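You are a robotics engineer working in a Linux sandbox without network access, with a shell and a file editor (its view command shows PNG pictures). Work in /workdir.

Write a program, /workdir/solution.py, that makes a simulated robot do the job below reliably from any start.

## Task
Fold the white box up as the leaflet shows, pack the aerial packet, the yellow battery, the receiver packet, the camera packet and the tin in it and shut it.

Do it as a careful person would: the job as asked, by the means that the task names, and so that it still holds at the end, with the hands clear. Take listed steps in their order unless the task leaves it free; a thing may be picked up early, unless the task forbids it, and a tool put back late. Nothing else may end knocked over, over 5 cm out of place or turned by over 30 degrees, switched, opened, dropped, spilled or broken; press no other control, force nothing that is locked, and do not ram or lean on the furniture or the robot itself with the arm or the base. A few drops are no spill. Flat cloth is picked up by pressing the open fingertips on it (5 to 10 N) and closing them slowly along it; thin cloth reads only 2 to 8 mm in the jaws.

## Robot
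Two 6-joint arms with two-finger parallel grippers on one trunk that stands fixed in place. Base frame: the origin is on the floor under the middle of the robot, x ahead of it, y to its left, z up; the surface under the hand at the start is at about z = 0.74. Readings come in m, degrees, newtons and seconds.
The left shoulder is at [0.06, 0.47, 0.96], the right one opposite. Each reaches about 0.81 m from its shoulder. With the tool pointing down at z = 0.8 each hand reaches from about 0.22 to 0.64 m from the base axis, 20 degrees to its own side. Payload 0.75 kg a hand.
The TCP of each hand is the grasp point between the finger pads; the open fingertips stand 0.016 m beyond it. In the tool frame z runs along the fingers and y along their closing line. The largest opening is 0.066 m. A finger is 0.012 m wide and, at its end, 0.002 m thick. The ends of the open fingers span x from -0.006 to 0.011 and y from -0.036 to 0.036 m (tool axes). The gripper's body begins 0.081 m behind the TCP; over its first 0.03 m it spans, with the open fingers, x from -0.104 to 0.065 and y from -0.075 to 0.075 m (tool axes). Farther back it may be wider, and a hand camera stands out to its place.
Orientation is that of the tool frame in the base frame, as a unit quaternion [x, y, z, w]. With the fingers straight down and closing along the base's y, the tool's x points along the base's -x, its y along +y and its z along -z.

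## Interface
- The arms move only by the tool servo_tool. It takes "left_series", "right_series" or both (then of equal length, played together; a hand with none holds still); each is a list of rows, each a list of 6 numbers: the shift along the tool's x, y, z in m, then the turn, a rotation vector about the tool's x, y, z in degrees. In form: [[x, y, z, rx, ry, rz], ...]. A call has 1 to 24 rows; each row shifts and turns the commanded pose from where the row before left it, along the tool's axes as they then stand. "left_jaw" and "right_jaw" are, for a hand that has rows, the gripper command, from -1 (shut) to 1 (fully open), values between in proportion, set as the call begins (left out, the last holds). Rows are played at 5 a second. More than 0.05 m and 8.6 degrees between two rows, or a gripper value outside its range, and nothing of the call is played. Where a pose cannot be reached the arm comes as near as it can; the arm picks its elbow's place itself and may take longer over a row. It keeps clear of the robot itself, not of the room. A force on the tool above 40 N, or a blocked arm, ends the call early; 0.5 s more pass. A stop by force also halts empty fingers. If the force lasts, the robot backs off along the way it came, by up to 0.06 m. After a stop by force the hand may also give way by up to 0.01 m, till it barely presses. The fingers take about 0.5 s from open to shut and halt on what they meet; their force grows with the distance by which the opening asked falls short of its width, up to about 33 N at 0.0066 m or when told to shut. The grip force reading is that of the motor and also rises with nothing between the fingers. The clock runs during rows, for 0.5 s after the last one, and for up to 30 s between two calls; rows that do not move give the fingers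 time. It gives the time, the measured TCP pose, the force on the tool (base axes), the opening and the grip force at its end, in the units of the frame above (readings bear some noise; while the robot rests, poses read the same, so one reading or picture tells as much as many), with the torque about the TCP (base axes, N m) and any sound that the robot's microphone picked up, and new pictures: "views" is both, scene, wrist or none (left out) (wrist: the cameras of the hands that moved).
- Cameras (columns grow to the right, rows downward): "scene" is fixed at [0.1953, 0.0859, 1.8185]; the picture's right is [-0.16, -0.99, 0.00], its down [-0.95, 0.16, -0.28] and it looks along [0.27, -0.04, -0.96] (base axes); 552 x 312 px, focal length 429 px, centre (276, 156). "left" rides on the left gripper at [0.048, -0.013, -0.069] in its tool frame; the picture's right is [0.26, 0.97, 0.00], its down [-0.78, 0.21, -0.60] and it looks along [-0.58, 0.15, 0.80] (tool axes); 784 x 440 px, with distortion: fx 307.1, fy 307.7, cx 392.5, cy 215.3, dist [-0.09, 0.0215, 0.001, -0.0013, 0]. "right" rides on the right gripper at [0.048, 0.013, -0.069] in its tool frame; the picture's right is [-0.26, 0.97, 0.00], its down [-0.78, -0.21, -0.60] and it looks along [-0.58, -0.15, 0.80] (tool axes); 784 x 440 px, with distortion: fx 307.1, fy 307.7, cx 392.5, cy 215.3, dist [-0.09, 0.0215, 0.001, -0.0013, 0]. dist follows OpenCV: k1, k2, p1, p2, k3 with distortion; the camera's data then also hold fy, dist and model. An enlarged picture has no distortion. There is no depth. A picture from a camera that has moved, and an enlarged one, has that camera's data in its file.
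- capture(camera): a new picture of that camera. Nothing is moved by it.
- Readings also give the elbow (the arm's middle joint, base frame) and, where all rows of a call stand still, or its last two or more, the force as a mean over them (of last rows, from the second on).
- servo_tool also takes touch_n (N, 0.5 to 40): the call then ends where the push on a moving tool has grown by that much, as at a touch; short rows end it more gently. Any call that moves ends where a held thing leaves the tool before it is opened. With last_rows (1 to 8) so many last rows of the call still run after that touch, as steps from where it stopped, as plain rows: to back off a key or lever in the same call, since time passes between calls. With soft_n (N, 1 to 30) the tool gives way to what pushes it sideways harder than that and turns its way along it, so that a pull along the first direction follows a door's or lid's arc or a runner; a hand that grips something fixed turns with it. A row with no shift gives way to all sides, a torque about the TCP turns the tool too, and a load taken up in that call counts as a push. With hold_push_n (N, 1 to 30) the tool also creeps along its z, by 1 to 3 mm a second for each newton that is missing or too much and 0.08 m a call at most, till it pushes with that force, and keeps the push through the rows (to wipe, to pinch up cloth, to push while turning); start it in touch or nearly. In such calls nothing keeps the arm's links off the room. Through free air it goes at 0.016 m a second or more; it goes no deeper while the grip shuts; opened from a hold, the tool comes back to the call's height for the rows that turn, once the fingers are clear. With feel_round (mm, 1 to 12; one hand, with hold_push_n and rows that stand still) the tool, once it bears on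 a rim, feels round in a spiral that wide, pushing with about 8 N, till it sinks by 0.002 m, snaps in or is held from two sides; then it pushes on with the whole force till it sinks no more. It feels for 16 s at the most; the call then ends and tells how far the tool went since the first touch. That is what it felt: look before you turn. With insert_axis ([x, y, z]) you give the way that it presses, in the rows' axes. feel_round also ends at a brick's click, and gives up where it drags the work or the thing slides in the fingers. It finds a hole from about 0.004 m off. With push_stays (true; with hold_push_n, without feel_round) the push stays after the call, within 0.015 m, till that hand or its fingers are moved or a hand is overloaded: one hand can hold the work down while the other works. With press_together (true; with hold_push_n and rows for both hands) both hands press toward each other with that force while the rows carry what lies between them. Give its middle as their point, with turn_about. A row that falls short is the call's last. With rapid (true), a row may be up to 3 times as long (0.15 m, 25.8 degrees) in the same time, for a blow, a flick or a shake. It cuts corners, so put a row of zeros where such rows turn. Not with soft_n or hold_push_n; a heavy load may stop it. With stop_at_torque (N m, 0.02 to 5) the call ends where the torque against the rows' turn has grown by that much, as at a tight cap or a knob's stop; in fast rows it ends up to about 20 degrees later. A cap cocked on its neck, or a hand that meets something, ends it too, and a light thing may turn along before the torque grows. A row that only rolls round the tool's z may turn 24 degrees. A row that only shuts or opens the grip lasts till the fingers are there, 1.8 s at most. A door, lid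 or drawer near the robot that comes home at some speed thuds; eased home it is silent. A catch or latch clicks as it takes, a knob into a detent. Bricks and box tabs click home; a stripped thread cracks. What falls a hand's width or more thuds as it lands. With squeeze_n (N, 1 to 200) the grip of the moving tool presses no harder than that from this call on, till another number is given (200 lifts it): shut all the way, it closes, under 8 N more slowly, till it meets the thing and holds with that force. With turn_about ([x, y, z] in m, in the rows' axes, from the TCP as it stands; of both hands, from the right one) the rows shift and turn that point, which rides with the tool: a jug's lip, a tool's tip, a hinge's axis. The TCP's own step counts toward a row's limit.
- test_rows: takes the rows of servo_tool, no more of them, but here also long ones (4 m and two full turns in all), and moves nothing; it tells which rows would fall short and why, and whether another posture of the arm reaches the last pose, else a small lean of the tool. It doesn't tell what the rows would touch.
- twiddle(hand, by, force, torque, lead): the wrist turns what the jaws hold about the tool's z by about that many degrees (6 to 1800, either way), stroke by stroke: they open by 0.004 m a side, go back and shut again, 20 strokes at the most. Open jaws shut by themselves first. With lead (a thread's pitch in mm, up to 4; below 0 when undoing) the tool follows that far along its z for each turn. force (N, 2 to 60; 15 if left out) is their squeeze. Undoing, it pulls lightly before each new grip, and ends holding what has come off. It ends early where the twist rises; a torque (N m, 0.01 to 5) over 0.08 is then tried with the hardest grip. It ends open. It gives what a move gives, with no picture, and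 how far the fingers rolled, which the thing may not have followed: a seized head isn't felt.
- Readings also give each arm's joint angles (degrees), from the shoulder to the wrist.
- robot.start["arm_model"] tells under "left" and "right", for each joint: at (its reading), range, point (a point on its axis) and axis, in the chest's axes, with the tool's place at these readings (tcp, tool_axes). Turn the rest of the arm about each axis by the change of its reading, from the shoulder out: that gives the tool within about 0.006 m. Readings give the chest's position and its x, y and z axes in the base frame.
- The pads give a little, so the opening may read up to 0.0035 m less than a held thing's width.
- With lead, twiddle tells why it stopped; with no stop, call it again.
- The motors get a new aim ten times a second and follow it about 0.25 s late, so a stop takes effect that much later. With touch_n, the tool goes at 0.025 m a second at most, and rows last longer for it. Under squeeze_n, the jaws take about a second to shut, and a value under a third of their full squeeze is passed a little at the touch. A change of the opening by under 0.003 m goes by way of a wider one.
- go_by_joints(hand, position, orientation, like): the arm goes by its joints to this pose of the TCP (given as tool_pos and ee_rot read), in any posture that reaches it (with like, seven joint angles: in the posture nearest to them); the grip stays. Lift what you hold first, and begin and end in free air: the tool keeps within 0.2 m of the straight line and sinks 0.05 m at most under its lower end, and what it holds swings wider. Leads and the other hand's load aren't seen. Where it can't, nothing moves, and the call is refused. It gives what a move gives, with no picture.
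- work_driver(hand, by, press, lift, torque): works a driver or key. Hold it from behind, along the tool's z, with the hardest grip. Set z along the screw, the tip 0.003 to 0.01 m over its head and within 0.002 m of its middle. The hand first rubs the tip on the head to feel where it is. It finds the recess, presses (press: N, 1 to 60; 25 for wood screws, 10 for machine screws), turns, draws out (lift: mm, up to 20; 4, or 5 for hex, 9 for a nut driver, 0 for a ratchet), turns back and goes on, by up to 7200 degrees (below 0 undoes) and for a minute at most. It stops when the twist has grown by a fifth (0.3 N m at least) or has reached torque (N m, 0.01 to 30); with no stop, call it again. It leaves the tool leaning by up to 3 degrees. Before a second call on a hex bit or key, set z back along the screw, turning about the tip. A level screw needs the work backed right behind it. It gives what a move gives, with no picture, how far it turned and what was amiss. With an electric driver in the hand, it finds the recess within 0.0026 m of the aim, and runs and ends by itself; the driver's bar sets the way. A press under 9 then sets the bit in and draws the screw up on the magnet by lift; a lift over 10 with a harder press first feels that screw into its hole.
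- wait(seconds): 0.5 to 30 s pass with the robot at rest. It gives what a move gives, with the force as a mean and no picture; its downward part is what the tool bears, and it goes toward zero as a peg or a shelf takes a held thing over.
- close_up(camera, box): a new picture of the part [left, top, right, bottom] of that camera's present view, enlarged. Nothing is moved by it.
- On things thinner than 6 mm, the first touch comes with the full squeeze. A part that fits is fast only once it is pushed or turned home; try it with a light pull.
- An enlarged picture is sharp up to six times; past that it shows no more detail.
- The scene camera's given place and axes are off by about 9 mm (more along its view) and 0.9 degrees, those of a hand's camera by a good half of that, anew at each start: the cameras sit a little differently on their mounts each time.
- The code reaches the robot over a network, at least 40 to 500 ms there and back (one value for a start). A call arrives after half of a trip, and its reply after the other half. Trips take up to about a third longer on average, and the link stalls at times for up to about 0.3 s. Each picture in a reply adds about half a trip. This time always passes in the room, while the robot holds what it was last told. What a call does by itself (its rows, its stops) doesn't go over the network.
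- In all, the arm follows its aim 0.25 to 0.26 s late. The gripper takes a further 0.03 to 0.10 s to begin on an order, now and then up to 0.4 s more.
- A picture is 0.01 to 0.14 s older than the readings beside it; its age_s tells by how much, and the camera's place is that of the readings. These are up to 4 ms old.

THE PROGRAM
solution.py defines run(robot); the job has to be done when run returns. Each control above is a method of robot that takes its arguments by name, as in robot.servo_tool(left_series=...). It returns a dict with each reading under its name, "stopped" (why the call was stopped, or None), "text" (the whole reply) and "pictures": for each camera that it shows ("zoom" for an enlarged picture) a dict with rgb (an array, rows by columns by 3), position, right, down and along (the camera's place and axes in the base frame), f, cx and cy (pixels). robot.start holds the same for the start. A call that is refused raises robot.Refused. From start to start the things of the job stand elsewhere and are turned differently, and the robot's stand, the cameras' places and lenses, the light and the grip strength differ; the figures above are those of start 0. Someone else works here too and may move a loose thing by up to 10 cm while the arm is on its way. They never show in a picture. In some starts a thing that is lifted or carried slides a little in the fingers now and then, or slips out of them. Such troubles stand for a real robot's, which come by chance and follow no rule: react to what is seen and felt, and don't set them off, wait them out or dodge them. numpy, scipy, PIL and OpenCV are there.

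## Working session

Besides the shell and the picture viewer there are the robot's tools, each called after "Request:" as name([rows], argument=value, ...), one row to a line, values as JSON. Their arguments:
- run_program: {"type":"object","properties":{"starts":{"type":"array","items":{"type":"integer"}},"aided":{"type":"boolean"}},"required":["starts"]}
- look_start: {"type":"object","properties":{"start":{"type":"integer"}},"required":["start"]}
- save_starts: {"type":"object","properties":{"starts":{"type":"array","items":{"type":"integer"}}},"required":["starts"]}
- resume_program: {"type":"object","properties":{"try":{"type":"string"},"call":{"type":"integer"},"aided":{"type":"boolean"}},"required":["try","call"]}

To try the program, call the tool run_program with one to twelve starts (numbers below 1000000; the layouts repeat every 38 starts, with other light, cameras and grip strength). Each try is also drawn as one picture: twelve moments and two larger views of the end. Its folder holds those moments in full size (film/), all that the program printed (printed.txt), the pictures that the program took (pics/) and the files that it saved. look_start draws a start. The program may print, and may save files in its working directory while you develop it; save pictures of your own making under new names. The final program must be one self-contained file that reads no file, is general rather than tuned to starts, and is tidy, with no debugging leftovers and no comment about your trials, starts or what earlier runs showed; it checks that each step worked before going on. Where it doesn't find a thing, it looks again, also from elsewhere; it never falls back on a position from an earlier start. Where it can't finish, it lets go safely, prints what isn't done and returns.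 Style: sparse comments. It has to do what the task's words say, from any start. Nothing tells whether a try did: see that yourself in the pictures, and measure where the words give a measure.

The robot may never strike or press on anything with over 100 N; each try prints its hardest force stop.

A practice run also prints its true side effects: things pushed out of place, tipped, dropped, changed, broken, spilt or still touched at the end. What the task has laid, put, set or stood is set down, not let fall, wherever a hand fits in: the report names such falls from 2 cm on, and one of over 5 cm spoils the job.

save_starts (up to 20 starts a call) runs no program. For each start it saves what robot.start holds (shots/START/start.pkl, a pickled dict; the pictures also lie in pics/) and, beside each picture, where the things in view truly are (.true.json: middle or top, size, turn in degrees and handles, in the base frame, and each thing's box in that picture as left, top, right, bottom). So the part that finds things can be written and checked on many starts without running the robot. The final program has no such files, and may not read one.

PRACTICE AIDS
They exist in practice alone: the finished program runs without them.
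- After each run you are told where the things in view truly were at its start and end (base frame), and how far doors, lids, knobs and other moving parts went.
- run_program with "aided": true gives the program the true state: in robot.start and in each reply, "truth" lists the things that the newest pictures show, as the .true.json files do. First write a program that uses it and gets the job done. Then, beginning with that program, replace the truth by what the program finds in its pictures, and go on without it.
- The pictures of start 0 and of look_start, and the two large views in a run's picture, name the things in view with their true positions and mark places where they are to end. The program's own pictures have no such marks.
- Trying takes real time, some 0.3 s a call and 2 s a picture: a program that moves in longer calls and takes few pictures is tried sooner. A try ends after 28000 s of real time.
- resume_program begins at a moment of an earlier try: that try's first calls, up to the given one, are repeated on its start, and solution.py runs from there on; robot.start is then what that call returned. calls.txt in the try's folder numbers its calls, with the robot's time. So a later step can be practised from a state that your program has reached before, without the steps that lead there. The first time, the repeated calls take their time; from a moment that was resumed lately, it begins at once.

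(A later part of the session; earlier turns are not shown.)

```bash
cd /workdir && cat eye.py | head -330
```

```text
from box import *

# ---------------------------------------------------------------- seeing

# Colours as log(red / green) and log(green / blue), counted from the table's.
COLOURS = {'table': (0, 0), 'tape': (0.1, 0.07), 'white': (-0.2, -0.3), 'slate': (-0.42, -0.5),
           'aerial packet': (0.73, -0.35), 'yellow battery': (-0.08, 0.6), 'receiver packet': (0.32, 0.28),
           'camera packet': (-0.64, -0.8), 'tin': (-1.1, 0.17)}


class View:
    """A hand camera's picture and its lens. Poses of cameras are in millimetres."""

    def __init__(self, picture, arm):
        self.side, self.joints, self.width = arm.side, arm.joints, arm.width
        self.soft = cv2.GaussianBlur(picture['rgb'].astype(np.float32), (0, 0), 0.7)
        self.focal = np.array([picture['f'], picture.get('fy', picture['f'])])
        self.centre = np.array([picture['cx'], picture['cy']]) - 0.5
        self.dist = np.array(picture.get('dist', np.zeros(5)), float)
        self.open = np.ones(self.soft.shape[:2], np.uint8)

    def project(self, points, pose):
        d = (points - pose[0]) @ pose[1]
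        x, y = np.moveaxis(d[..., :2] / np.maximum(d[..., 2:], 1e-3), -1, 0)
        k1, k2, p1, p2, _ = self.dist
        r = np.minimum(x * x + y * y, 4)
        g = 1 + k1 * r + k2 * r * r
        bent = np.stack([x * g + 2 * p1 * x * y + p2 * (r + 2 * x * x), y * g + p1 * (r + 2 * y * y) + 2 * p2 * x * y], -1)
        return self.centre + self.focal * bent

    def on_level(self, pixel, pose, height):
        K = np.array([[self.focal[0], 0, self.centre[0]], [0, self.focal[1], self.centre[1]], [0, 0, 1]])
        ray = pose[1] @ np.r_[cv2.undistortPoints(np.array([[pixel]], float), K, self.dist)[0, 0], 1]
        return pose[0] + ray * (height - pose[0][2]) / ray[2]

    def mask_fingers(self, mount):
        for s in (-1, 1):
            corners = [(x, s * (self.width * 500 + y), 17 - d) for d in np.linspace(0, 75, 16)
                       for x in (-3 - 0.37 * d, 9 + 0.22 * d) for y in (0.1 * min(d, 35) - 1, 3 + 0.46 * d)]
            outline = np.clip(self.project(np.array(corners), mount), -3000, 3000).astype(np.int32)
            cv2.fillConvexPoly(self.open, cv2.convexHull(outline), 0)
        self.open = cv2.erode(self.open, np.ones((7, 7), np.uint8), borderValue=0)

    @staticmethod
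    def sample(image, pixels):
        at = np.clip(np.round(pixels), 0, np.array(image.shape[1::-1]) - 1).astype(int)
        return image[at[..., 1], at[..., 0]]

    def shows(self, pixels):
        return self.sample(self.open, pixels) > 0

    def chroma(self):
        return -np.diff(np.log(self.soft + 10) + 0.15 * np.square(np.maximum(self.soft - 190, 0) / 55), axis=2)

    def table_colour(self):
        """The chroma of the brown that prevails in the picture."""
        chroma = self.chroma()
        return np.median(chroma[(chroma > [0.08, 0.15]).all(2) & (self.soft[..., 0] > 50)], axis=0)

    def masks(self, tint):
        chroma = self.chroma() - tint
        nearest = np.argmin([np.square(chroma - np.float32(c)).sum(2) for c in COLOURS.values()], axis=0)
        masks = {name: (nearest == i) & (self.soft.max(2) > 20) for i, name in enumerate(COLOURS)}
        masks['table'] |= masks['tape']
        masks['white'] &= self.soft[..., 2] > 1.1 * np.median(self.soft[..., 2][masks['table']])
        return masks

    def across(self, points, along, out, pose):
        """Pixels of edge points, the unit normals there, and how a point's shift moves it along its normal."""
        uv = self.project(points, pose)
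        slopes = np.stack([self.project(points + 0.05 * e, pose) - uv for e in np.eye(3)], -1) / 0.05
        t = np.einsum('nij,nj->ni', slopes, along)
        n = np.c_[t[:, 1], -t[:, 0]] / (np.linalg.norm(t, axis=1)[:, None] + 1e-9)
        n *= np.sign(np.einsum('ni,nij,nj->n', n, slopes, out))[:, None]
        return uv, n, np.einsum('ni,nij->nj', n, slopes)

    def profiles(self, uv, n, reach):
        at = (uv[:, None] + np.arange(-reach, reach + 1)[None, :, None] * n[:, None]).astype(np.float32)
        return cv2.remap(self.soft, at[..., 0], at[..., 1], cv2.INTER_LINEAR, borderMode=cv2.BORDER_REPLICATE)


def peak(score, slope):
    """Per row: the best column, refined on the slope and counted from the middle, and its score."""
    i = np.arange(len(score))
    k = np.clip(score.argmax(1), 2, score.shape[1] - 3)
    k = k - 1 + np.stack([slope[i, k + d] for d in (-1, 0, 1)], 1).argmax(1)
    a, b, c = (slope[i, k + d] for d in (-1, 0, 1))
    return k - score.shape[1] // 2 + np.clip(0.5 * (a - c) / np.minimum(a - 2 * b + c, -1e-6), -1, 1), score.max(1)


def solve(J, miss, weight, prior, offset):
    """One step of weighted least squares against a prior's precision; also the covariance that is left."""
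    cover = np.linalg.inv(J.T @ (J * weight[:, None]) + prior)
    return cover @ (J.T @ (weight * miss) - prior @ offset), cover


def given_mount(side):
    s = SIGN[side]
    return np.array([47.8, 12.7 * s, -68.8]), frame([-0.5767, -0.1532 * s, 0.8025], np.array([-0.2562 * s, 0.9666, 0]))


def find_mount(view):
    """The hand camera's pose in the tool frame, from the outline of the fingers, after the number of points that fit it."""
    given, width = given_mount(view.side), view.width
    points, along, out = [], [], []
    for y in (-1, 1):
        for start, way, length, normal in (((-0.4, 0, 15.8), (1, 0, 0), 7, Z), ((-2.6, 0.2, 13.8), (-0.37, 0.1, -1), 20, -X),
                                           ((8.9, 3.4, 11.8), (0.2, 0.455, -1), 18, X)):
            way = np.array(way) * [1, y, 1]
            points += [np.multiply(start, [1, y, 1]) + [0, y * width * 500, 0] + t * way for t in np.linspace(0, length, 8)]
            along += [way] * 8
            out += [normal] * 8
    points, along, out = np.array(points), np.array(along), np.array(out)
    best, prior = (0, given), np.diag(np.array([5, 4, 6, 0.003, 0.003, 0.005]) ** -2)
    for guess in ((0, 0, 0), (6, 0, 0), (-6, 0, 0), (0, 0, 8), (0, 0, -8)):
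        x = np.r_[guess, 0.0, 0, 0]
        for reach in (35, 25, 15, 10, 6, 4, 4):
            pose = given[0] + x[:3], rexp(x[3:]) @ given[1]
            uv, n, g = view.across(points, along, out, pose)
            grey = view.profiles(uv, n, reach + 2).mean(2)
            miss, score = peak(np.log((grey[:, 4:] + 12) / (grey[:, :-4] + 12)), grey[:, 3:-1] - grey[:, 1:-3])
            J, loose = np.c_[-g, np.cross(g, points - pose[0])], max(0.4, reach / 4 - 1)
            x += solve(J, miss, (score > 0.3) / (loose ** 2 + miss ** 2), prior, x)[0]
        hits = ((score > 0.3) & (abs(miss) < 0.8)).sum()
        best = max(best, (hits, (given[0] + x[:3], rexp(x[3:]) @ given[1])), key=lambda c: c[0])
    return best


NAMES = list(PANELS)


def cut_edges():
    """Points along the blank's cut edges: panel number (twice), place, direction and outward normal."""
    shapes = {name: np.array(panel[3], np.float32) for name, panel in PANELS.items()}
    rows = []
    for i, (name, shape) in enumerate(shapes.items()):
        joined = [shapes[k] for k in PANELS if PANELS[k][0] == name or PANELS[name][0] == k]
        for a, b in zip(shape.astype(float), np.roll(shape, -1, 0).astype(float)):
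            length = np.linalg.norm(b - a)
            t = (b - a) / length
            n = np.array([t[1], -t[0]])
            n *= -cv2.pointPolygonTest(shape, tuple((a + b) / 2 + 0.5 * n), False)
            count = int(length / 5)
            for k in range(count if length > 8 else 0):
                p = a + t * (2 + (length - 4) * (k + 0.5) / count)
                if all(cv2.pointPolygonTest(other, tuple(p + 0.5 * n), True) < -0.7 for other in joined):
                    rows.append([i, i, *p, 0, *t, 0, *n, 0])
    rows += [[0, 0, s * x, y, 0, 1, 0, 0, 0, out, 0] for s in (-1, 1) for x in range(42, 72, 7) for y, out in ((-77.7, 1), (-73, -1))]
    return rows + [[0, 0, s * x, -75.3, 0, 0, 1, 0, s * out, 0, 0] for s in (-1, 1) for x, out in ((37.6, 1), (74.4, -1))]


def crease_edges():
    """The same for either side of each crease, with the number of the panel beyond it in second place."""
    rows = []
    for i, (parent, crease, out, outline) in list(enumerate(PANELS.values()))[1:]:
        along, corners = np.cross(Z, out), np.c_[outline, np.zeros(len(outline))] - [*crease, 0]
        span = corners[corners @ out < 1] @ along
        for t in np.arange(span.min() + 4, span.max() - 3, 7):
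            for pair, way in (((i, NAMES.index(parent)), -out), ((NAMES.index(parent), i), out)):
                rows.append([*pair, *([*crease, 0] + t * along + 0.5 * way), *along, *way])
    return rows


EDGES = np.array(cut_edges() + crease_edges())


def carried(name):
    """The panels that turn with this one."""
    return [name] + [k for child in NAMES if PANELS[child][0] == name for k in carried(child)]


def among(owner, names):
    return np.isin(owner, [NAMES.index(k) for name in names for k in carried(name)])


def outline_masks():
    masks = np.zeros((len(NAMES), 540, 320), np.uint8)
    for mask, name in zip(masks, NAMES):
        cv2.fillPoly(mask, [np.round(np.array(PANELS[name][3]) + [160, 200]).astype(np.int32)], 1)
    return masks


MASKS = outline_masks()


def hidden(points, eye, frames, owners=None):
    """Which points lie behind a panel other than their owners, seen from the eye."""
    covered = np.zeros(len(points), bool)
    for i, (R, p) in enumerate(frames):
        a, b = (eye - p) @ R, (points - p) @ R
        for face in (0.2, CARD - 0.2):
            t = (face - a[2]) / (b[:, 2] - a[2] + 1e-9)
            hit = np.clip(np.round(a[:2] + t[:, None] * (b[:, :2] - a[:2]) + [160, 200]), 0, [319, 539]).astype(int)
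            covered |= (t > 0) & (t < 0.995) & (MASKS[i, hit[:, 1], hit[:, 0]] > 0) & (owners is None or (owners != i).all(1))
    return covered


class Edges:
    """The points of the box's cut edges and outline that a camera should see, for given crease angles."""

    def __init__(self, view, pose, angles, balls, skip=()):
        self.view, self.pose, self.frames = view, pose, [panel_frame(name, angles) for name in NAMES]
        owners, (flat, along, out) = EDGES[:, :2].astype(int), np.split(EDGES[:, 2:], 3, axis=1)
        owner, beyond = owners.T
        turns, shifts = (np.array([f[k] for f in self.frames]) for k in (0, 1))
        R = turns[owner]
        points = np.einsum('nij,nj->ni', R, flat) + shifts[owner]
        far = np.linalg.norm(points - pose[0], axis=1)
        facing, next_facing = ((((pose[0] - points) * turns[k, :, 2]).sum(1) - CARD / 2) / far for k in (owner, beyond))
        points += CARD * (facing > -0.12)[:, None] * R[:, :, 2]
        out = np.where(abs(facing[:, None]) < 0.12, -Z, out)
        shown = ((points - pose[0]) @ pose[1][:, 2] > 0.45 * far) & view.shows(view.project(points, pose)) & ~among(owner, skip)
        shown &= (owner == beyond) | (facing < -0.15) & (next_facing > 0.03)
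        shown[shown] = ~hidden(points[shown], pose[0], self.frames, owners[shown]) & ~behind(points[shown], pose[0], balls)
        self.points, self.owner = points[shown], owner[shown]
        along, out = (np.einsum('nij,nj->ni', R[shown], v[shown]) for v in (along, out))
        self.pixels, self.normals, self.slopes = view.across(self.points, along, out, pose)

    def jacobian(self, moves, names):
        """How the points move across their edges with the camera's moves and with these creases."""
        J = [np.c_[-self.slopes, np.cross(self.slopes, self.points - self.pose[0])] @ moves]
        for name in names:
            R, p = self.frames[NAMES.index(name)]
            axis, pivot = R @ np.cross(PANELS[name][2], Z), R @ [*PANELS[name][1], CARD / 2] + p
            J.append(np.radians((np.cross(axis, self.points - pivot) * self.slopes).sum(1) * among(self.owner, [name]))[:, None])
        return np.hstack(J)

    def measure(self, loose):
        """How far across each edge white card meets brown or, on top of the box, a dark gap; and whether it does."""
        reach = int(2.2 * loose.max()) + 1
        v = self.view.profiles(self.pixels, self.normals, reach + 3) + 6
        blue, brown = v[..., 2], np.log(v[..., 0] / v[..., 2])
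        outer = np.maximum(brown[:, 6:], brown[:, 5:-1])
        slope = (blue[:, 2:-4] - blue[:, 4:-2]) / (blue[:, :-6] + blue[:, 6:])
        edge = (outer - brown[:, :-6] > 0.2) & (blue[:, :-6] > 45) & (blue[:, :-6] > 1.25 * blue[:, 5:-1]) & (v[:, 5:-1, 0] > 40)
        edge |= (self.points[:, 2:] > 30) & (blue[:, :-6] > 80) & (blue[:, :-6] > 2.2 * blue[:, 4:-2])
        near = np.exp(-0.125 * (np.arange(-reach, reach + 1) / loose[:, None]) ** 2)
        miss, score = peak(np.where(edge & (near > 0.5), np.minimum(slope, 0.25), 0) * near, slope)
        return miss, score > 0.05

    def support(self, loose=2.5):
        """How well the picture bears these edges out; here a sharp step of any kind counts for something."""
        if len(self.points) < 8:
            return 0
        miss, found = self.measure(np.full(len(self.points), loose))
        v = np.log(self.view.profiles(self.pixels, self.normals, 5)[..., 2] + 12)
        step = (abs(v[:, 2:] - v[:, :-2]) * np.exp(-0.5 * (np.arange(-4, 5) / loose) ** 2)).max(1)
        sharp = np.clip((step - 0.08) / 0.15, 0, 1) * (self.points[:, 2] > 8)
        return (np.maximum(found * np.exp(-0.5 * (miss / loose) ** 2), 0.7 * sharp) - 0.3).sum()


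class Fit:
    """Fits the box's edges to a picture.

    place(x) is the camera's pose in the box frame after a change x of some unknowns, whose covariance is cover;
    doubt gives the spread of each crease angle that is to be found as well; guess is a camera pose to begin from."""

    def __init__(self, view, place, cover, angles, doubt, balls, guess=None, skip=()):
        self.angles, self.free = dict(angles), list(doubt)
        n = len(cover)
        before = np.diag(np.r_[np.zeros(n), np.square([doubt[k] for k in self.free])])
        before[:n, :n] = cover
        prior, x = np.linalg.inv(before), np.zeros(len(before))
        self.share, self.count, self.good = 0, 0, False
        for scale in (() if guess is None else (None,) * 3) + (1, 1, 0.7, 0.5, 0.3, 0.2, 0.1, 0.05, 0, 0):
            self.pose = place(x[:n])
            if scale in (None, 1):
                moves = np.array([np.r_[p - self.pose[0], rlog(R @ self.pose[1].T)]
                                  for p, R in map(place, x[:n] + np.eye(n) * 0.01)]).T / 0.01
            self.edges = edges = Edges(view, self.pose, self.angles, balls, skip)
            if len(edges.points) < 8:
                return
            J = edges.jacobian(moves, self.free)
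            if scale is None:
                miss = ((view.project(edges.points, guess) - edges.pixels) * edges.normals).sum(1)
                x += solve(J, miss, np.full(len(J), 0.002), prior, x)[0]
                continue
            spread = np.sqrt(((J @ before) * J).sum(1))
            loose = np.hypot(np.minimum(scale * spread, 20 if guess is None else 10 * scale), 1.5)
            miss, found = edges.measure(loose)
            step = np.zeros(len(x))
            for _ in range(4):
                step, after = solve(J, miss, 0.3 * found / ((0.45 * loose) ** 2 + (miss - J @ step) ** 2), prior, x)
            x += step
            self.angles.update({k: angles[k] + v for k, v in zip(self.free, x[n:])})
        self.hits = found & (abs(miss - J @ step) < 1.5)
        self.share, self.count = self.hits.mean(), self.hits.sum()
        self.good = self.share > 0.3 and self.count > 10
        self.change, self.cover = x[:n], after[:n, :n]


def behind(points, eye, balls):
    """Which points lie behind one of the balls, seen from the eye."""
    sight, centres = points - eye, balls[:, :3] - eye
    t = np.clip(sight @ centres.T / np.square(sight).sum(1)[:, None], 0, 1)
    return (np.linalg.norm(t[..., None] * sight[:, None] - centres, axis=2) < balls[:, 3]).any(1)


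CELL = 4
GRID = np.stack(np.meshgrid(np.arange(0, 900, CELL), np.arange(-700, 700, CELL), [TABLE * 1000], indexing='ij'), -1)[:, :, 0]
WITHIN = (abs(GRID[..., 0] - 400) < 180) & (abs(GRID[..., 1]) < 280)


def from_above(view, pose, mask):
    """A mask of the picture, laid on the table."""
    pixels = view.project(GRID, pose)
    return view.sample(mask, pixels) & view.shows(pixels) & ((GRID - pose[0]) @ pose[1][:, 2] > 0)


def outlines(angles):
    """Each panel's corners in the box frame."""
    frames = {name: panel_frame(name, angles) for name in NAMES}
    return {name: np.array([(x, y, CARD / 2) for x, y in PANELS[name][3]]) @ R.T + p for name, (R, p) in frames.items()}


def match_outline(white, brown, shapes, eye, centre, yaws):
    """The place and turn at which the shapes, seen from the eye, part white from brown best."""
    best, half = (-np.inf, None), 90
    signed = white.astype(np.float32) - brown
    for yaw in yaws:
        mask = np.zeros((2 * half + 1,) * 2, np.float32)
        for shape in shapes:
            corners = shape @ rz(yaw).T + centre
            corners = eye + (corners - eye) * ((centre[2] - eye[2]) / (corners[:, 2] - eye[2]))[:, None]
            cv2.fillPoly(mask, [np.round((corners - centre)[:, 1::-1] / CELL + half).astype(np.int32)], 1)
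        score = cv2.filter2D(signed, -1, mask - cv2.GaussianBlur(mask, (0, 0), 4), borderType=cv2.BORDER_CONSTANT)
        score -= cv2.filter2D(brown.astype(np.float32), -1, 0.05 * mask, borderType=cv2.BORDER_CONSTANT)
        i = np.unravel_index(np.where(WITHIN, score, -np.inf).argmax(), score.shape)
        best = max(best, (score[i], np.r_[GRID[i][:2], yaw]), key=lambda c: c[0])
    return best[1]
```

```bash
cd /workdir && cat eye.py | tail -n +331
```

```text
SIZES = {'aerial packet': (96, 24, 22), 'yellow battery': (64, 30, 21), 'receiver packet': (54, 38, 20),
         'camera packet': (48, 36, 22), 'tin': (43, 43, 22)}
BEARINGS = np.array([(cos(a), sin(a)) for a in range(0, 360, 15)])


class Thing:
    """One of the things to pack: its middle (mm, base frame), the turn of its length, and its size as it lies."""

    def __init__(self, name, centre, yaw, size):
        self.name, self.centre, self.yaw, self.size = name, np.array(centre, float), yaw, np.array(size, float)
        self.round = name == 'tin' and size[0] == size[1]

    def corners(self):
        flat = BEARINGS if self.round else [(1, 1), (-1, 1), (-1, -1), (1, -1)]
        return np.array([(x, y, z) for z in (-1, 1) for x, y in flat]) * self.size / 2 @ rz(self.yaw).T + self.centre

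    def edges(self):
        top = np.split(self.corners(), 2)[1]
        return top if self.round else np.linspace(top, np.roll(top, 1, 0), 10)[1:].reshape(-1, 3)

    def covers(self, point):
        return (abs((point - self.centre) @ rz(self.yaw))[:2] < self.size[:2] / 2).all()


def fit_thing(name, view, pose, outline, level):
    """The thing whose outline comes nearest to a patch of its colour, and the misfit in millimetres."""
    length, width, height = SIZES[name]
    extent = (outline @ BEARINGS.T).max(0)
    best = (np.inf, None)
    for handicap, size in ((0, (length, width, height)), (0.7, (length, height, width))):
        middle = view.on_level(outline.mean(0), pose, level + size[2] / 2)
        scale = (middle - pose[0]) @ pose[1][:, 2] / view.focal[0]

        def misses(x):
            corners = Thing(name, middle + [x[0], x[1], 0], x[2], size).corners()
            return np.r_[((view.project(corners, pose) @ BEARINGS.T).max(0) + x[3] - extent) * scale, x[3] * scale]

        def evenness(yaw):
            miss = misses([0, 0, yaw, 0])[:-1]
            return np.square(miss + np.roll(miss, len(miss) // 2)).sum()

        found = least_squares(misses, [0, 0, min(range(0, 180, 12), key=evenness), 0], diff_step=0.01, max_nfev=20)
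        thing = Thing(name, middle + [*found.x[:2], 0], found.x[2], size)
        best = min(best, (handicap + math.sqrt(np.square(found.fun).mean()), thing), key=lambda c: c[0])
    return best


def trace_packet(name, view, pose, warm):
    """The packet whose top shows best as a rectangle of edges round white letters on a warm ground, or None.

    Strong light or sheen bleaches an orange top to the table's colour."""
    length, width, height = SIZES[name]
    cell, half, level = 1.5, 220, 1000 * TABLE + height + CARD / 2
    middle = np.r_[np.clip(pose[0] + 80 * pose[1][:, 2], [300, -400, 0], [500, 400, 0])[:2], level]
    steps = cell * np.arange(-half, half + 1)
    points = middle + np.stack(np.meshgrid(steps, steps, [0]), -1)[:, :, 0]
    pixels = view.project(points, pose).astype(np.float32)
    shade = cv2.remap(np.log(view.soft + 10), pixels, None, cv2.INTER_LINEAR, borderMode=cv2.BORDER_REPLICATE)
    shown = view.shows(pixels) & (abs(points[..., 0] - 430) < 200) & ((points - pose[0]) @ pose[1][:, 2] > 0)
    layers, best = np.dstack([shade, view.sample(warm, pixels) - 9.0 * ~shown]).astype(np.float32), (0.42, None)
    a, b = round(length / cell / 2), round(width / cell / 2)
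    for yaw in range(0, 180, 4):
        turned = cv2.warpAffine(layers, cv2.getRotationMatrix2D((half, half), yaw, 1), (2 * half + 1,) * 2)
        ends, sides = (np.tanh(np.linalg.norm(cv2.Sobel(turned[..., :3], -1, k, 1 - k), axis=2) / 0.4) for k in (1, 0))
        ends, sides = cv2.blur(ends - sides, (1, 2 * b - 5)), cv2.blur(sides - ends, (2 * a - 5, 1))
        score = np.min([np.roll(ends, s * a, 1) for s in (-1, 1)] + [np.roll(sides, s * b, 0) for s in (-1, 1)], axis=0)
        score *= cv2.blur(turned[..., 3], (2 * a + 1, 2 * b + 1)) > 0.6
        row, column = np.unravel_index(score.argmax(), score.shape)
        if score.max() > best[0]:
            ground, letters = np.percentile(cv2.getRectSubPix(turned[..., 2].copy(), (2 * a - 7, 2 * b - 7), (column * 1.0, row * 1.0)), [50, 92])
            if letters - ground > 0.12:
                best = score.max(), Thing(name, middle + rz(yaw) @ [steps[column], steps[row], -height / 2], yaw, SIZES[name])
    return best[1]


# For each: its depth, width and height, how far it leans back, and a corner and two sides of the white sheet on it.
PROPS = {'leaflet': ((200, 420, 297), 27, [(0, -210, 0), (0, 420, 0), (0, 0, 297)]),
         'parcel': ((220, 300, 150), 0, [(4, -94, 150), (4, 114, 0), (77, -3, 0)])}


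class Prop:
    """A block on the table that is not to be touched. Its place is the middle of its front foot (mm, base frame) and its turn."""

    def __init__(self, name, place):
        self.name, self.place = name, np.array(place, float)
        self.size, lean, self.sheet = map(np.array, PROPS[name])
        self.R, self.foot = rz(place[2]) @ ry(lean), np.r_[place[:2], 1000 * TABLE]

    def border(self):
        """Points just outside and just inside the edge of its sheet, counted from its foot."""
        corner, a, b = self.sheet
        t = np.linspace(0.06, 0.94, 14)[:, None]
        edges = [(corner + t * u + far * v, (2 * far - 1) * unit(v)) for u, v in ((a, b), (b, a)) for far in (0, 1)]
        offsets = np.tile([7, 3], 7)[:, None]
        return np.array([np.vstack([points + s * offsets * out for points, out in edges]) for s in (1, -1)]) @ self.R.T

    def front(self):
        """The line that fingertips have to stay short of, as the hand is wider higher up."""
        return (self.foot + 72 * self.R[:, 2] - 33 * X + np.linspace(-0.5, 0.5, 60)[:, None] * self.size[1] * self.R[:, 1])[:, :2]

    def distance(self, points):
        local = (points - self.foot) @ self.R - self.size * [0.5, 0, 0.5]
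        beyond = abs(local) - self.size / 2
        return np.linalg.norm(np.maximum(beyond, 0), axis=-1) + np.minimum(beyond.max(-1), 0)


class World:
    """What is known of the arms' joint offsets, the box's place and angles, and the things around it."""

    PARTS = {'left': slice(0, 6), 'right': slice(6, 12)}

    def __init__(self, rig):
        self.rig = rig
        self.state = np.r_[np.zeros(12), 400, 0, 0]
        self.cover = np.diag(np.square([0.7, 0.7, 0.7, 2.5, 2, 2.5] * 2 + [1, 1, 1]))
        self.angles = dict.fromkeys(NAMES, 0.0)
        self.mirror = np.eye(3)
        self.mounts, self.clearest, self.tints, self.things = {}, {}, {}, {}

    @property
    def place(self):
        return self.state[12:]

    @property
    def origin(self):
        return np.r_[self.place[:2], TABLE * 1000]

    @property
    def R(self):
        return rz(self.place[2]) @ self.mirror

    def to_base(self, points):
        return self.origin + np.asarray(points, float) @ self.R.T

    def to_box(self, points):
        return (points - self.origin) @ self.R

    def loosen(self, shift, turn):
        """The box may have moved by about so many millimetres and degrees."""
        self.cover[12:, 12:] += np.diag(np.square([shift, shift, turn]))

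    def shift_contents(self, before):
        """The things in the box have come along with it from its former place."""
        for thing in self.things.values():
            local = (thing.centre - [*before[:2], 0]) @ rz(before[2])
            if self.angles['front'] > 45 and (abs(local[:2]) < [100, 80]).all():
                thing.centre, thing.yaw = rz(self.place[2]) @ local + [*self.place[:2], 0], thing.yaw + self.place[2] - before[2]

    def camera(self, view, state=None):
        p, R = forward(view.side, view.joints + (self.state if state is None else state)[self.PARTS[view.side]])
        mount = self.mounts[view.side]
        return p * 1000 + R @ mount[0], R @ mount[1]

    def in_box(self, pose, place):
        turn = self.mirror @ rz(place[2]).T
        return turn @ (pose[0] - [*place[:2], TABLE * 1000]), turn @ pose[1]

    def fit(self, view, doubt=None, angles=None, guess=None, skip=()):
        def place(x):
            state = self.state + x[:15]
            p, R = self.camera(view, state)
            return self.in_box((p + x[15:18], rexp(np.radians(x[18:])) @ R), state[12:])

        cover = np.diag(np.square([0] * 15 + [0.7] * 3 + [0.25] * 3))
        cover[:15, :15] = self.cover
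        return Fit(view, place, cover, {**self.angles, **(angles or {})}, doubt or {}, self.other_hand(view), guess, skip)

    def other_hand(self, view):
        return np.c_[self.to_box(1000 * view.balls[:, :3]), 1000 * view.balls[:, 3]]

    def scan(self, view, options):
        """The fit for the best of some options for crease angles; those near what was expected count a little more."""
        def surprise(angles):
            return 0.08 * sum(abs(angles[name] - self.angles[name]) for name in names)

        names, balls = list(options[0]), self.other_hand(view)
        fixed = self.fit(view, skip=names)
        if fixed.count < 30:
            fixed = self.fit(view, dict.fromkeys(names, 4))
        options = options + [{name: self.angles[name] for name in names}]
        best = sorted(options, key=lambda o: surprise(o) - Edges(view, fixed.pose, {**self.angles, **o}, balls).support())[:3]
        fits = [self.fit(view, dict.fromkeys(names, 3), option, fixed.pose) for option in best]
        return max(fits, key=lambda fit: fit.edges.support(1.5) - surprise(fit.angles))

    def accept(self, fit):
        self.state, self.cover = self.state + fit.change[:15], fit.cover[:15, :15]
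        self.angles.update(fit.angles)
        for side, arm in self.rig.arms.items():
            arm.correct(self.state[self.PARTS[side]])

    def search(self, view):
        """Where the box seems to lie in a wide view, whatever was thought before."""
        pose, masks = self.camera(view), view.masks(self.tints[view.side])
        shapes = [shape @ self.mirror for shape in outlines(self.angles).values()]
        white, brown = (from_above(view, pose, masks[k]) for k in ('white', 'table'))
        rough = match_outline(white, brown, shapes, pose[0], self.origin, range(-90, 90, 6))
        return match_outline(white, brown, shapes, pose[0], np.r_[rough[:2], TABLE * 1000], rough[2] + np.arange(-4, 5, 2))

    def footprint(self, place, margin):
        """The cells of the table within a margin of the box, if it lay at this place."""
        mask = np.ones(GRID.shape[:2], np.uint8)
        for shape in outlines(self.angles).values():
            corners = (shape @ (rz(place[2]) @ self.mirror).T)[:, :2] + place[:2] - GRID[0, 0, :2]
            cv2.fillPoly(mask, [np.round(corners[:, ::-1] / CELL).astype(np.int32)], 0)
        return cv2.distanceTransform(mask, cv2.DIST_L2, 5) * CELL < margin

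    def spot_prop(self, name, views):
        """The prop whose sheet shows best as white within brown, and the length of border (in points) that bears it out."""
        def scores(feet, yaw):
            points, total = feet[:, None, None] + Prop(name, (0, 0, yaw)).border(), 0
            for view, brown in zip(views, browns):
                pixels = view.project(points, self.camera(view))
                outside, inside = np.moveaxis(view.sample(brown, pixels), 1, 0)
                total += ((np.clip(outside - inside, -0.25, 0.25) / 0.25 - 0.2) * view.shows(pixels).all(1)).sum(1)
            return total

        def best(xs, ys, yaws):
            feet = np.array([(x, y, 1000 * TABLE) for x in xs for y in ys])
            table = np.array([scores(feet, yaw) for yaw in yaws])
            i, j = np.unravel_index(table.argmax(), table.shape)
            return Prop(name, (*feet[j, :2], yaws[i])), table.max()

        browns, fine = [view.chroma().sum(2) for view in views], np.arange(-8, 9, 2)
        x, y, yaw = best(np.arange(490, 780, 8), np.arange(-560, 561, 8), np.arange(-24, 25, 4))[0].place
        return best(x + fine, y + fine, yaw + fine / 2)

    def spot_things(self, view, wanted=()):
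        """The things that show whole in a picture. The orange one, if it is wanted, is also sought by its edges."""
        pose, masks, seen = self.camera(view), view.masks(self.tints[view.side]), {}
        for name in SIZES:
            mask = cv2.morphologyEx(masks[name].astype(np.uint8), cv2.MORPH_OPEN, np.ones((2, 2), np.uint8), anchor=(0, 0))
            mask = masks[name] & (cv2.dilate(mask, np.ones((3, 3), np.uint8)) > 0)
            count, labels, stats, _ = cv2.connectedComponentsWithStats(cv2.dilate(mask.astype(np.uint8), np.ones((5, 5), np.uint8)))
            fits = []
            for i in 1 + np.argsort(-stats[1:, cv2.CC_STAT_AREA])[:3]:
                outline = cv2.convexHull(np.argwhere(mask & (labels == i))[:, ::-1].astype(np.int32))[:, 0].astype(float)
                if cv2.contourArea(outline.astype(np.float32)) > 150 and view.shows(outline).all():
                    x, y, _ = self.to_box(view.on_level(outline.mean(0), pose, TABLE * 1000 + 12))
                    fits.append(fit_thing(name, view, pose, outline, TABLE * 1000 + CARD * (abs(x) < 100 and -80 < y < 280)))
            fits = [f for f in fits if min(np.linalg.norm(f[1].centre - 1000 * p) for p in SHOULDER.values()) < 800]
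            misfit, thing = min(fits, key=lambda c: c[0], default=(np.inf, None))
            if misfit < 2.6:
                seen[name] = thing
        for name in {'receiver packet'} & set(wanted) - set(seen):
            thing = trace_packet(name, view, pose, masks[name] | masks['table'])
            others = [other for other in {**self.things, **seen}.values() if other.name != name]
            if thing and all(np.linalg.norm(other.centre - thing.centre) > 26 for other in others):
                seen[name] = thing
        return seen
```

```bash
cd /workdir && cat hand.py
```

```text
from eye import *

# ---------------------------------------------------------------- the hands at the box

def shovel(out, lean, tilt, along):
    """A tool that closes across an edge; it leans outward by lean and points along the edge by tilt."""
    return spin(np.cross(Z, out), lean) @ pointing(azimuth(along), tilt)


def within_reach(side, pose, bend=38):
    q = inverse(side, pose)
    return q is not None and q[2] > bend and (q > LIMITS[:, 0] + 4).all() and (q < LIMITS[:, 1] - 4).all()


def drawn_in(side, pose):
    """The pose, or the nearest one toward the shoulder that the arm reaches."""
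    inward = unit((SHOULDER[side] - pose[0]) * [1, 1, 0])
    poses = ((pose[0] + d * inward, pose[1]) for d in np.arange(0, 0.2, 0.005))
    return next((p for p in poses if within_reach(side, p)), pose)


def choices(ranges):
    return [dict(zip(ranges, values)) for values in itertools.product(*ranges.values())]


class Bench:
    """Both hands at work. Places (mm), turns and forces are in the box frame unless called base."""

    def __init__(self, robot):
        self.rig = Rig(robot)
        self.world = World(self.rig)
        self.holder, self.held, self.wanted, self.down = None, None, 0, 0
        self.overviews, self.nearest = [], 240

    def arm(self, end):
        """The arm at the lid's end (1) or at the front end (-1)."""
        return self.rig.arms['left' if end * self.world.mirror[1, 1] > 0 else 'right']

    def other(self, arm):
        return self.rig.other(arm)

    def corner(self, R, facing, width):
        """In the tool frame: the shut fingertips, or the lowest corner of the pad that faces this way."""
        if facing is None:
            return TIP
        side = -np.sign(R[:, 1] @ self.world.R @ facing)
        return TIP + [0.005 * np.clip(-10 * R[2, 0], -1, 1), side * width / 2000, 0]

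    def pose(self, point, R, facing=None, width=OPEN, load=(0, 0, 0)):
        R = self.world.R @ R @ self.world.mirror
        return self.world.to_base(point) / 1000 - R @ self.corner(R, facing, width), R, self.world.R @ load

    def where(self, arm, facing=None):
        p, R = arm.pose
        return self.world.to_box(1000 * (p + R @ self.corner(R, facing, 1000 * arm.width)))

    def felt(self, arm):
        return arm.feel() @ self.world.R

    def move(self, paths, brace=None, **options):
        """A move, while the holding hand pushes sideways by brace. Card that leaves the jaws is no reason to stop."""
        paths = {a: path if isinstance(path, list) else [path] for a, path in paths.items()}
        for _ in range(10):
            if self.holder:
                load = self.world.R @ ((0, 0, 0) if brace is None else brace) - self.down * Z
                paths[self.holder] = [(*self.held, load)]
            stop = self.rig.move(paths, **options)
            if stop is None:
                missing = self.wanted - self.holder.feel()[2] if self.holder else 0
                self.down = np.clip(self.down + 0.6 * missing * (not -5 < missing < 3), 5, 40)
                return
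            self.nearest += 5 * ('body' in stop)
            if 'left the tool' not in stop:
                break
            paths = {a: path[int(np.argmin([gap(a.pose, p)[0] for p in path])):] for a, path in paths.items()}
        raise Trouble(stop)

    def press(self, paths, **options):
        self.move(paths, **{'step': 0.008, 'free': False, **options})

    def rise(self, arm, height=130):
        short = TABLE + height / 1000 - arm.goal[0][2]
        if short > 0.01:
            self.move({arm: drawn_in(arm.side, (arm.goal[0] + short * Z, arm.goal[1]))})

    def travel(self, arm, pose, width=None):
        self.rise(arm, 100)
        if self.rig.apart(arm, pose) < 0.01 and not self.holder:
            self.park(self.other(arm))
        self.rig.travel(arm, pose)
        if width is not None and abs(1000 * arm.width - width) > 2:
            self.move({arm: pose}, jaws={arm: width}, rest=2)

    def park(self, *arms):
        for arm in arms:
            if arm is self.holder:
                self.let_go()
            if gap(arm.goal, REST[arm.side])[0] > 0.01:
                self.travel(arm, REST[arm.side])

    def hold(self, arm, point, R, force=22):
        """Holds the box down with shut fingertips."""
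        self.wanted = force
        if self.holder is not arm or np.linalg.norm(self.where(arm)[:2] - point) > 9:
            self.park(self.other(arm))
            self.let_go()
            self.travel(arm, self.pose([*point, 120], R), 0)
            self.move({arm: [self.pose([*point, z], R) for z in (40, 11)]}, step=0.02)
            self.holder, self.held, self.down = arm, self.pose([*point, 5], R)[:2], 0.55 * force
        for _ in range(7):
            self.press({})
            if arm.feel()[2] > force - 3:
                return
        raise Trouble('the card was not felt under the holding hand')

    def let_go(self):
        if self.holder:
            arm, up = self.holder, (self.held[0] + 0.1 * Z, self.held[1])
            if self.rig.apart(arm, up) < 0.06:
                self.park(self.other(arm))
            self.holder = None
            self.move({arm: [self.held, up]}, step=0.02)

    def retreat(self):
        """Takes both hands off whatever they touch, backward along the fingers and up; the holding hand last."""
        for arm in sorted(self.rig.arms.values(), key=lambda a: a is self.holder):
            p, R = arm.pose
            if p[2] < TABLE + 0.12:
                self.rig.move({arm: (p, R)}, jaws={arm: 1000 * arm.width + 10 * (arm is not self.holder)}, rest=2, squeeze_n=200)
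                back = p - 0.04 * R[:, 2]
                way = back, np.r_[back[:2], max(back[2], TABLE + 0.14)]
                self.rig.move({arm: [drawn_in(arm.side, (point, R)) for point in way]}, step=0.015)
        self.holder = None

    def attempt(self, action):
        """Whether the action ran through; if not, the hands are taken off."""
        try:
            action()
            return True
        except Trouble as trouble:
            print('Trying again:', trouble)
            self.retreat()
            self.world.loosen(5, 2)
            return False

    def insist(self, action):
        if not (self.attempt(action) or self.attempt(action)):
            action()

    # ------------------------------------------------------------ looking

    def shoot(self, arm):
        self.rig.wait(0.6)
        view = View(self.rig.robot.capture(camera=arm.side)['pictures'][arm.side], arm)
        other = self.other(arm)
        view.balls = hull(other.side, other.pose, other.width)
        view.mask_fingers(self.world.mounts.get(arm.side) or given_mount(arm.side))
        return view

    def gaze(self, arm, target, distance, turn, sight=21):
        """The pose from which a point (base frame) shows above the open fingers; turn(more) leans more to reach farther."""
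        eye = (self.world.mounts.get(arm.side) or given_mount(arm.side))[0]
        for farther, more in itertools.product((0, 50, 100), range(0, 40, 4)):
            R = turn(more)
            pose = (target - R @ (eye + (distance + farther) * ry(-sight) @ Z)) / 1000, R
            if within_reach(arm.side, pose) and self.rig.leeway(arm.side, pose, OPEN / 1000) > 0.02:
                return pose
        raise Trouble('no place to look from')

    def bearing(self, arm, point):
        return azimuth(point / 1000 - SHOULDER[arm.side])

    def wide_view(self, arm, target):
        inward = SIGN[arm.side] * X
        self.travel(arm, self.gaze(arm, np.r_[target, 1000 * TABLE], 430, lambda more: spin(inward, 4 + more) @ pointing(0, -14)), OPEN)
        return self.shoot(arm)

    def top_view(self, end, target, distance=240):
        arm, toward = self.arm(end), azimuth(self.world.R @ Y * -end)
        self.travel(arm, self.gaze(arm, self.world.to_base(target), distance, lambda more: pointing(toward, more), 15), OPEN)
        return self.shoot(arm)

    def track(self, view, options=None, moved=(2, 0.7), share=0):
        """Updates the box's place, and picks among options for its angles, from a picture; False if it does not fit."""
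        self.world.loosen(*moved)
        fit = self.world.scan(view, options) if options else self.world.fit(view)
        if not fit.good or fit.share < share:
            return False
        self.world.accept(fit)
        return True

    def look(self, arm, options=None):
        if not self.track(self.shoot(arm), options):
            raise Trouble('the box is not where it was')

    def find_box(self, arm, mirrors=None):
        """Searches the table for the box; returns the picture that showed it."""
        world = self.world
        self.park(self.other(arm))
        for x, y in ((400, 0), (340, 90), (460, 40)):
            view = self.wide_view(arm, (x, -y * SIGN[arm.side]))
            self.adjust_camera(view)
            fits, before = [], (world.state.copy(), world.cover.copy())
            for mirror in mirrors or [world.mirror]:
                world.mirror = mirror
                place = world.search(view)
                world.state[12:] = place
                world.loosen(60, 20)
                fits.append((world.fit(view, guess=world.in_box(world.camera(view), place)), mirror, place))
                world.state, world.cover = before[0].copy(), before[1].copy()
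            fit, world.mirror, place = max(fits, key=lambda c: c[0].count * c[0].share)
            if fit.good and fit.count > 50:
                world.state[12:] = place
                world.accept(fit)
                return view
        raise Trouble('the box was not found')

    def adjust_camera(self, view):
        """Learns the table's colour and, from the clearest picture of the fingers, how the camera sits."""
        world = self.world
        if view.side not in world.tints:
            world.tints[view.side], world.clearest[view.side] = view.table_colour(), 0
            world.mounts[view.side] = given_mount(view.side)
        clearness, mount = find_mount(view)
        if clearness > world.clearest[view.side]:
            world.clearest[view.side], world.mounts[view.side] = clearness, mount

    def calibrate(self):
        """Finds the flat blank, and learns from it where the hands truly are."""
        world, arms, self.overviews = self.world, list(self.rig.arms.values()), []
        self.move({arm: arm.goal for arm in arms}, jaws=dict.fromkeys(arms, OPEN), rest=2)
        for arm in arms[::-1]:
            state, cover = world.state.copy(), world.cover.copy()
            views = [self.find_box(arm, None if self.overviews else [np.diag([1.0, m, 1]) for m in (1, -1)])]
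            end = 1 if arm is self.arm(1) else -1
            for across, height, tilt in ((0, 150, 8), (-45, 80, 20), (50, 70, 10)):
                point = np.array([across, 60 + 125 * end, height], float)
                point += max(0, 300 - world.to_base(point)[0]) * X
                self.travel(arm, drawn_in(arm.side, self.pose(point, pointing(-90 * end, tilt))))
                views.append(self.shoot(arm))
                self.adjust_camera(views[-1])
                if not self.track(views[-1], moved=(0, 0)):
                    views = [self.find_box(arm)]
            if world.clearest[arm.side] < 36:
                raise Trouble('the fingers do not show in their camera')
            # With the camera's seat settled, the pictures are fitted anew.
            guesses = [world.in_box(world.camera(view), world.place) for view in views]
            world.state[:12], world.cover = state[:12], cover
            if self.overviews and np.linalg.norm(world.place - state[12:]) < 30:
                world.state[12:] = state[12:]
            else:
                world.loosen(60, 20)
            for fit in (world.fit(view, guess=guess) for view, guess in zip(views, guesses)):
                if fit.good:
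                    world.accept(fit)
            self.overviews.append(views[0])

    def find_props(self, views):
        found = [self.world.spot_prop(name, self.overviews + views) for name in PROPS]
        self.rig.props = [prop for prop, support in found if support > 8]

    def survey(self, end, target, options=None, share=0.4):
        """Measures the box's place, and the angles of some creases, from above."""
        if any(self.track(self.top_view(end, target, distance), options, (3, 1), share) for distance in (240, 300)):
            return
        self.attempt(lambda: self.find_box(self.arm(end)))
        if not self.track(self.top_view(end, target, 270), options, (3, 1)):
            raise Trouble('the folds could not be made out')

    def locate(self):
        """Measures the box's place. Once the front wall stands it is seen from within: from without, its foot and rim look alike."""
        arm, before = self.arm(-1), self.world.place.copy()
        if self.world.angles['front'] > 84:
            self.travel(arm, drawn_in(arm.side, self.pose([0, -50, 130], pointing(-90, -20))), OPEN)
            view = self.shoot(arm)
        else:
            view = self.top_view(-1, [0, -60, 0], 280)
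        if not self.track(view, moved=(5, 1.5), share=0.4):
            self.find_box(arm)
        self.world.shift_contents(before)

    # ------------------------------------------------------------ sliding the box

    def home(self, x=398):
        return np.array([x, -67 * self.world.mirror[1, 1], 0])

    def room_behind(self, points, margin):
        """How far from the robot the box may lie before these points of it come near a prop."""
        points = np.asarray(points, float)[:, :2] @ self.world.mirror[:2, :2] + self.home(0)[:2]
        apart = np.reshape([prop.front() for prop in self.rig.props], (-1, 1, 2)) - points
        return apart[..., 0][abs(apart[..., 1]) < margin + 10].min(initial=1000) - margin

    def station(self, near, far, along=(0, 0), ease=0):
        """Has the box lie square and where the fingers can work from -near to far across it, at these places along it."""
        card = np.vstack([np.linspace(shape, np.roll(shape, 1, 0), 8).reshape(-1, 3) for shape in outlines(self.world.angles).values()])
        work = [(far, y) for y in np.linspace(*along, 12)]
        most = min(558 - far, 420, self.room_behind(work, 28), self.room_behind(card, 5))
        least = min(self.nearest + near, most - 12)
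        goal = self.home(np.clip(398, least + 6, most - 6))
        for attempt in range(7):
            x, y, yaw = self.world.place
            slack = ease + max(0, attempt - 3)
            if least - 2 * slack <= x <= most + 2 * slack and abs(y - goal[1]) < 11 + 2 * slack and abs(yaw) < 3 + slack:
                return
            self.slide(goal)
        raise Trouble('the box could not be slid into place')

    def free_spot(self):
        """A bare place on the floor of the box."""
        world = self.world
        taken = np.vstack([world.to_box(thing.edges())[:, :2] for thing in world.things.values()])
        spots = np.array([(x, y) for x in range(-40, 41, 2) for y in range(-30, 1, 5)])
        room = np.linalg.norm((spots[:, None] - taken) * [1, 0.7], axis=2).min(1)
        room[[any(thing.covers(world.to_base([*spot, 0])) for thing in world.things.values()) for spot in spots]] = 0
        return spots[(np.minimum(room, 20) - 0.03 * abs(spots - [0, -15]).sum(1)).argmax()]

    def slide(self, goal):
        """Drags the box by two fingertips, as far apart as its flat parts allow."""
        world, spots = self.world, {}
        self.let_go()
        for end, y, wide in ((1, *((302, 55) if world.angles['flap'] < 6 else (245, 45))), (-1, -160, 65)):
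            arm = self.arm(end)
            point = np.array([np.clip(385 - world.to_base([0, y, 0])[0], -wide, wide), y, 0])
            spots[arm] = point, pointing(self.bearing(arm, world.to_base(point)), 10)
        if world.angles['front'] > 6:
            spots[self.arm(-1)] = np.r_[self.free_spot(), 0], pointing(azimuth(world.R @ -Y), -20)

        def poses(place, height, pushes):
            turn = rz(place[2]) @ world.mirror
            return {arm: ((np.r_[place[:2], 1000 * TABLE + height] + turn @ point) / 1000 - R @ TIP, R, -pushes[arm] * Z)
                    for arm, (point, R) in spots.items()}

        start, pushes = world.place.copy(), dict.fromkeys(spots, 0.0)
        for arm, pose in poses(start, 100, pushes).items():
            self.travel(arm, pose, 0)
        self.move(poses(start, 12, pushes), step=0.02)
        pushes = dict.fromkeys(spots, 6.0)
        world.loosen(*(0.15 * np.array([np.linalg.norm((goal - start) * [1, 1, 3]), abs(goal - start)[2]]) + [4, 1]))
        for t in np.linspace(0, 1, 2 + int(np.linalg.norm((goal - start) * [1, 1, 4]) / 15)):
            world.state[12:] = start + t * (goal - start)
            self.press(poses(world.place, 4, pushes), step=0.006)
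            for arm in spots:
                pushes[arm] = np.clip(pushes[arm] + 0.5 * (12 - arm.feel()[2]), 5, 16)
            if max(np.linalg.norm(arm.force) for arm in spots) > 30:
                break
        world.shift_contents(start)
        self.move(poses(world.place, 100, dict.fromkeys(spots, 0.0)), step=0.02)
        self.park(self.arm(1))
        self.locate()
```

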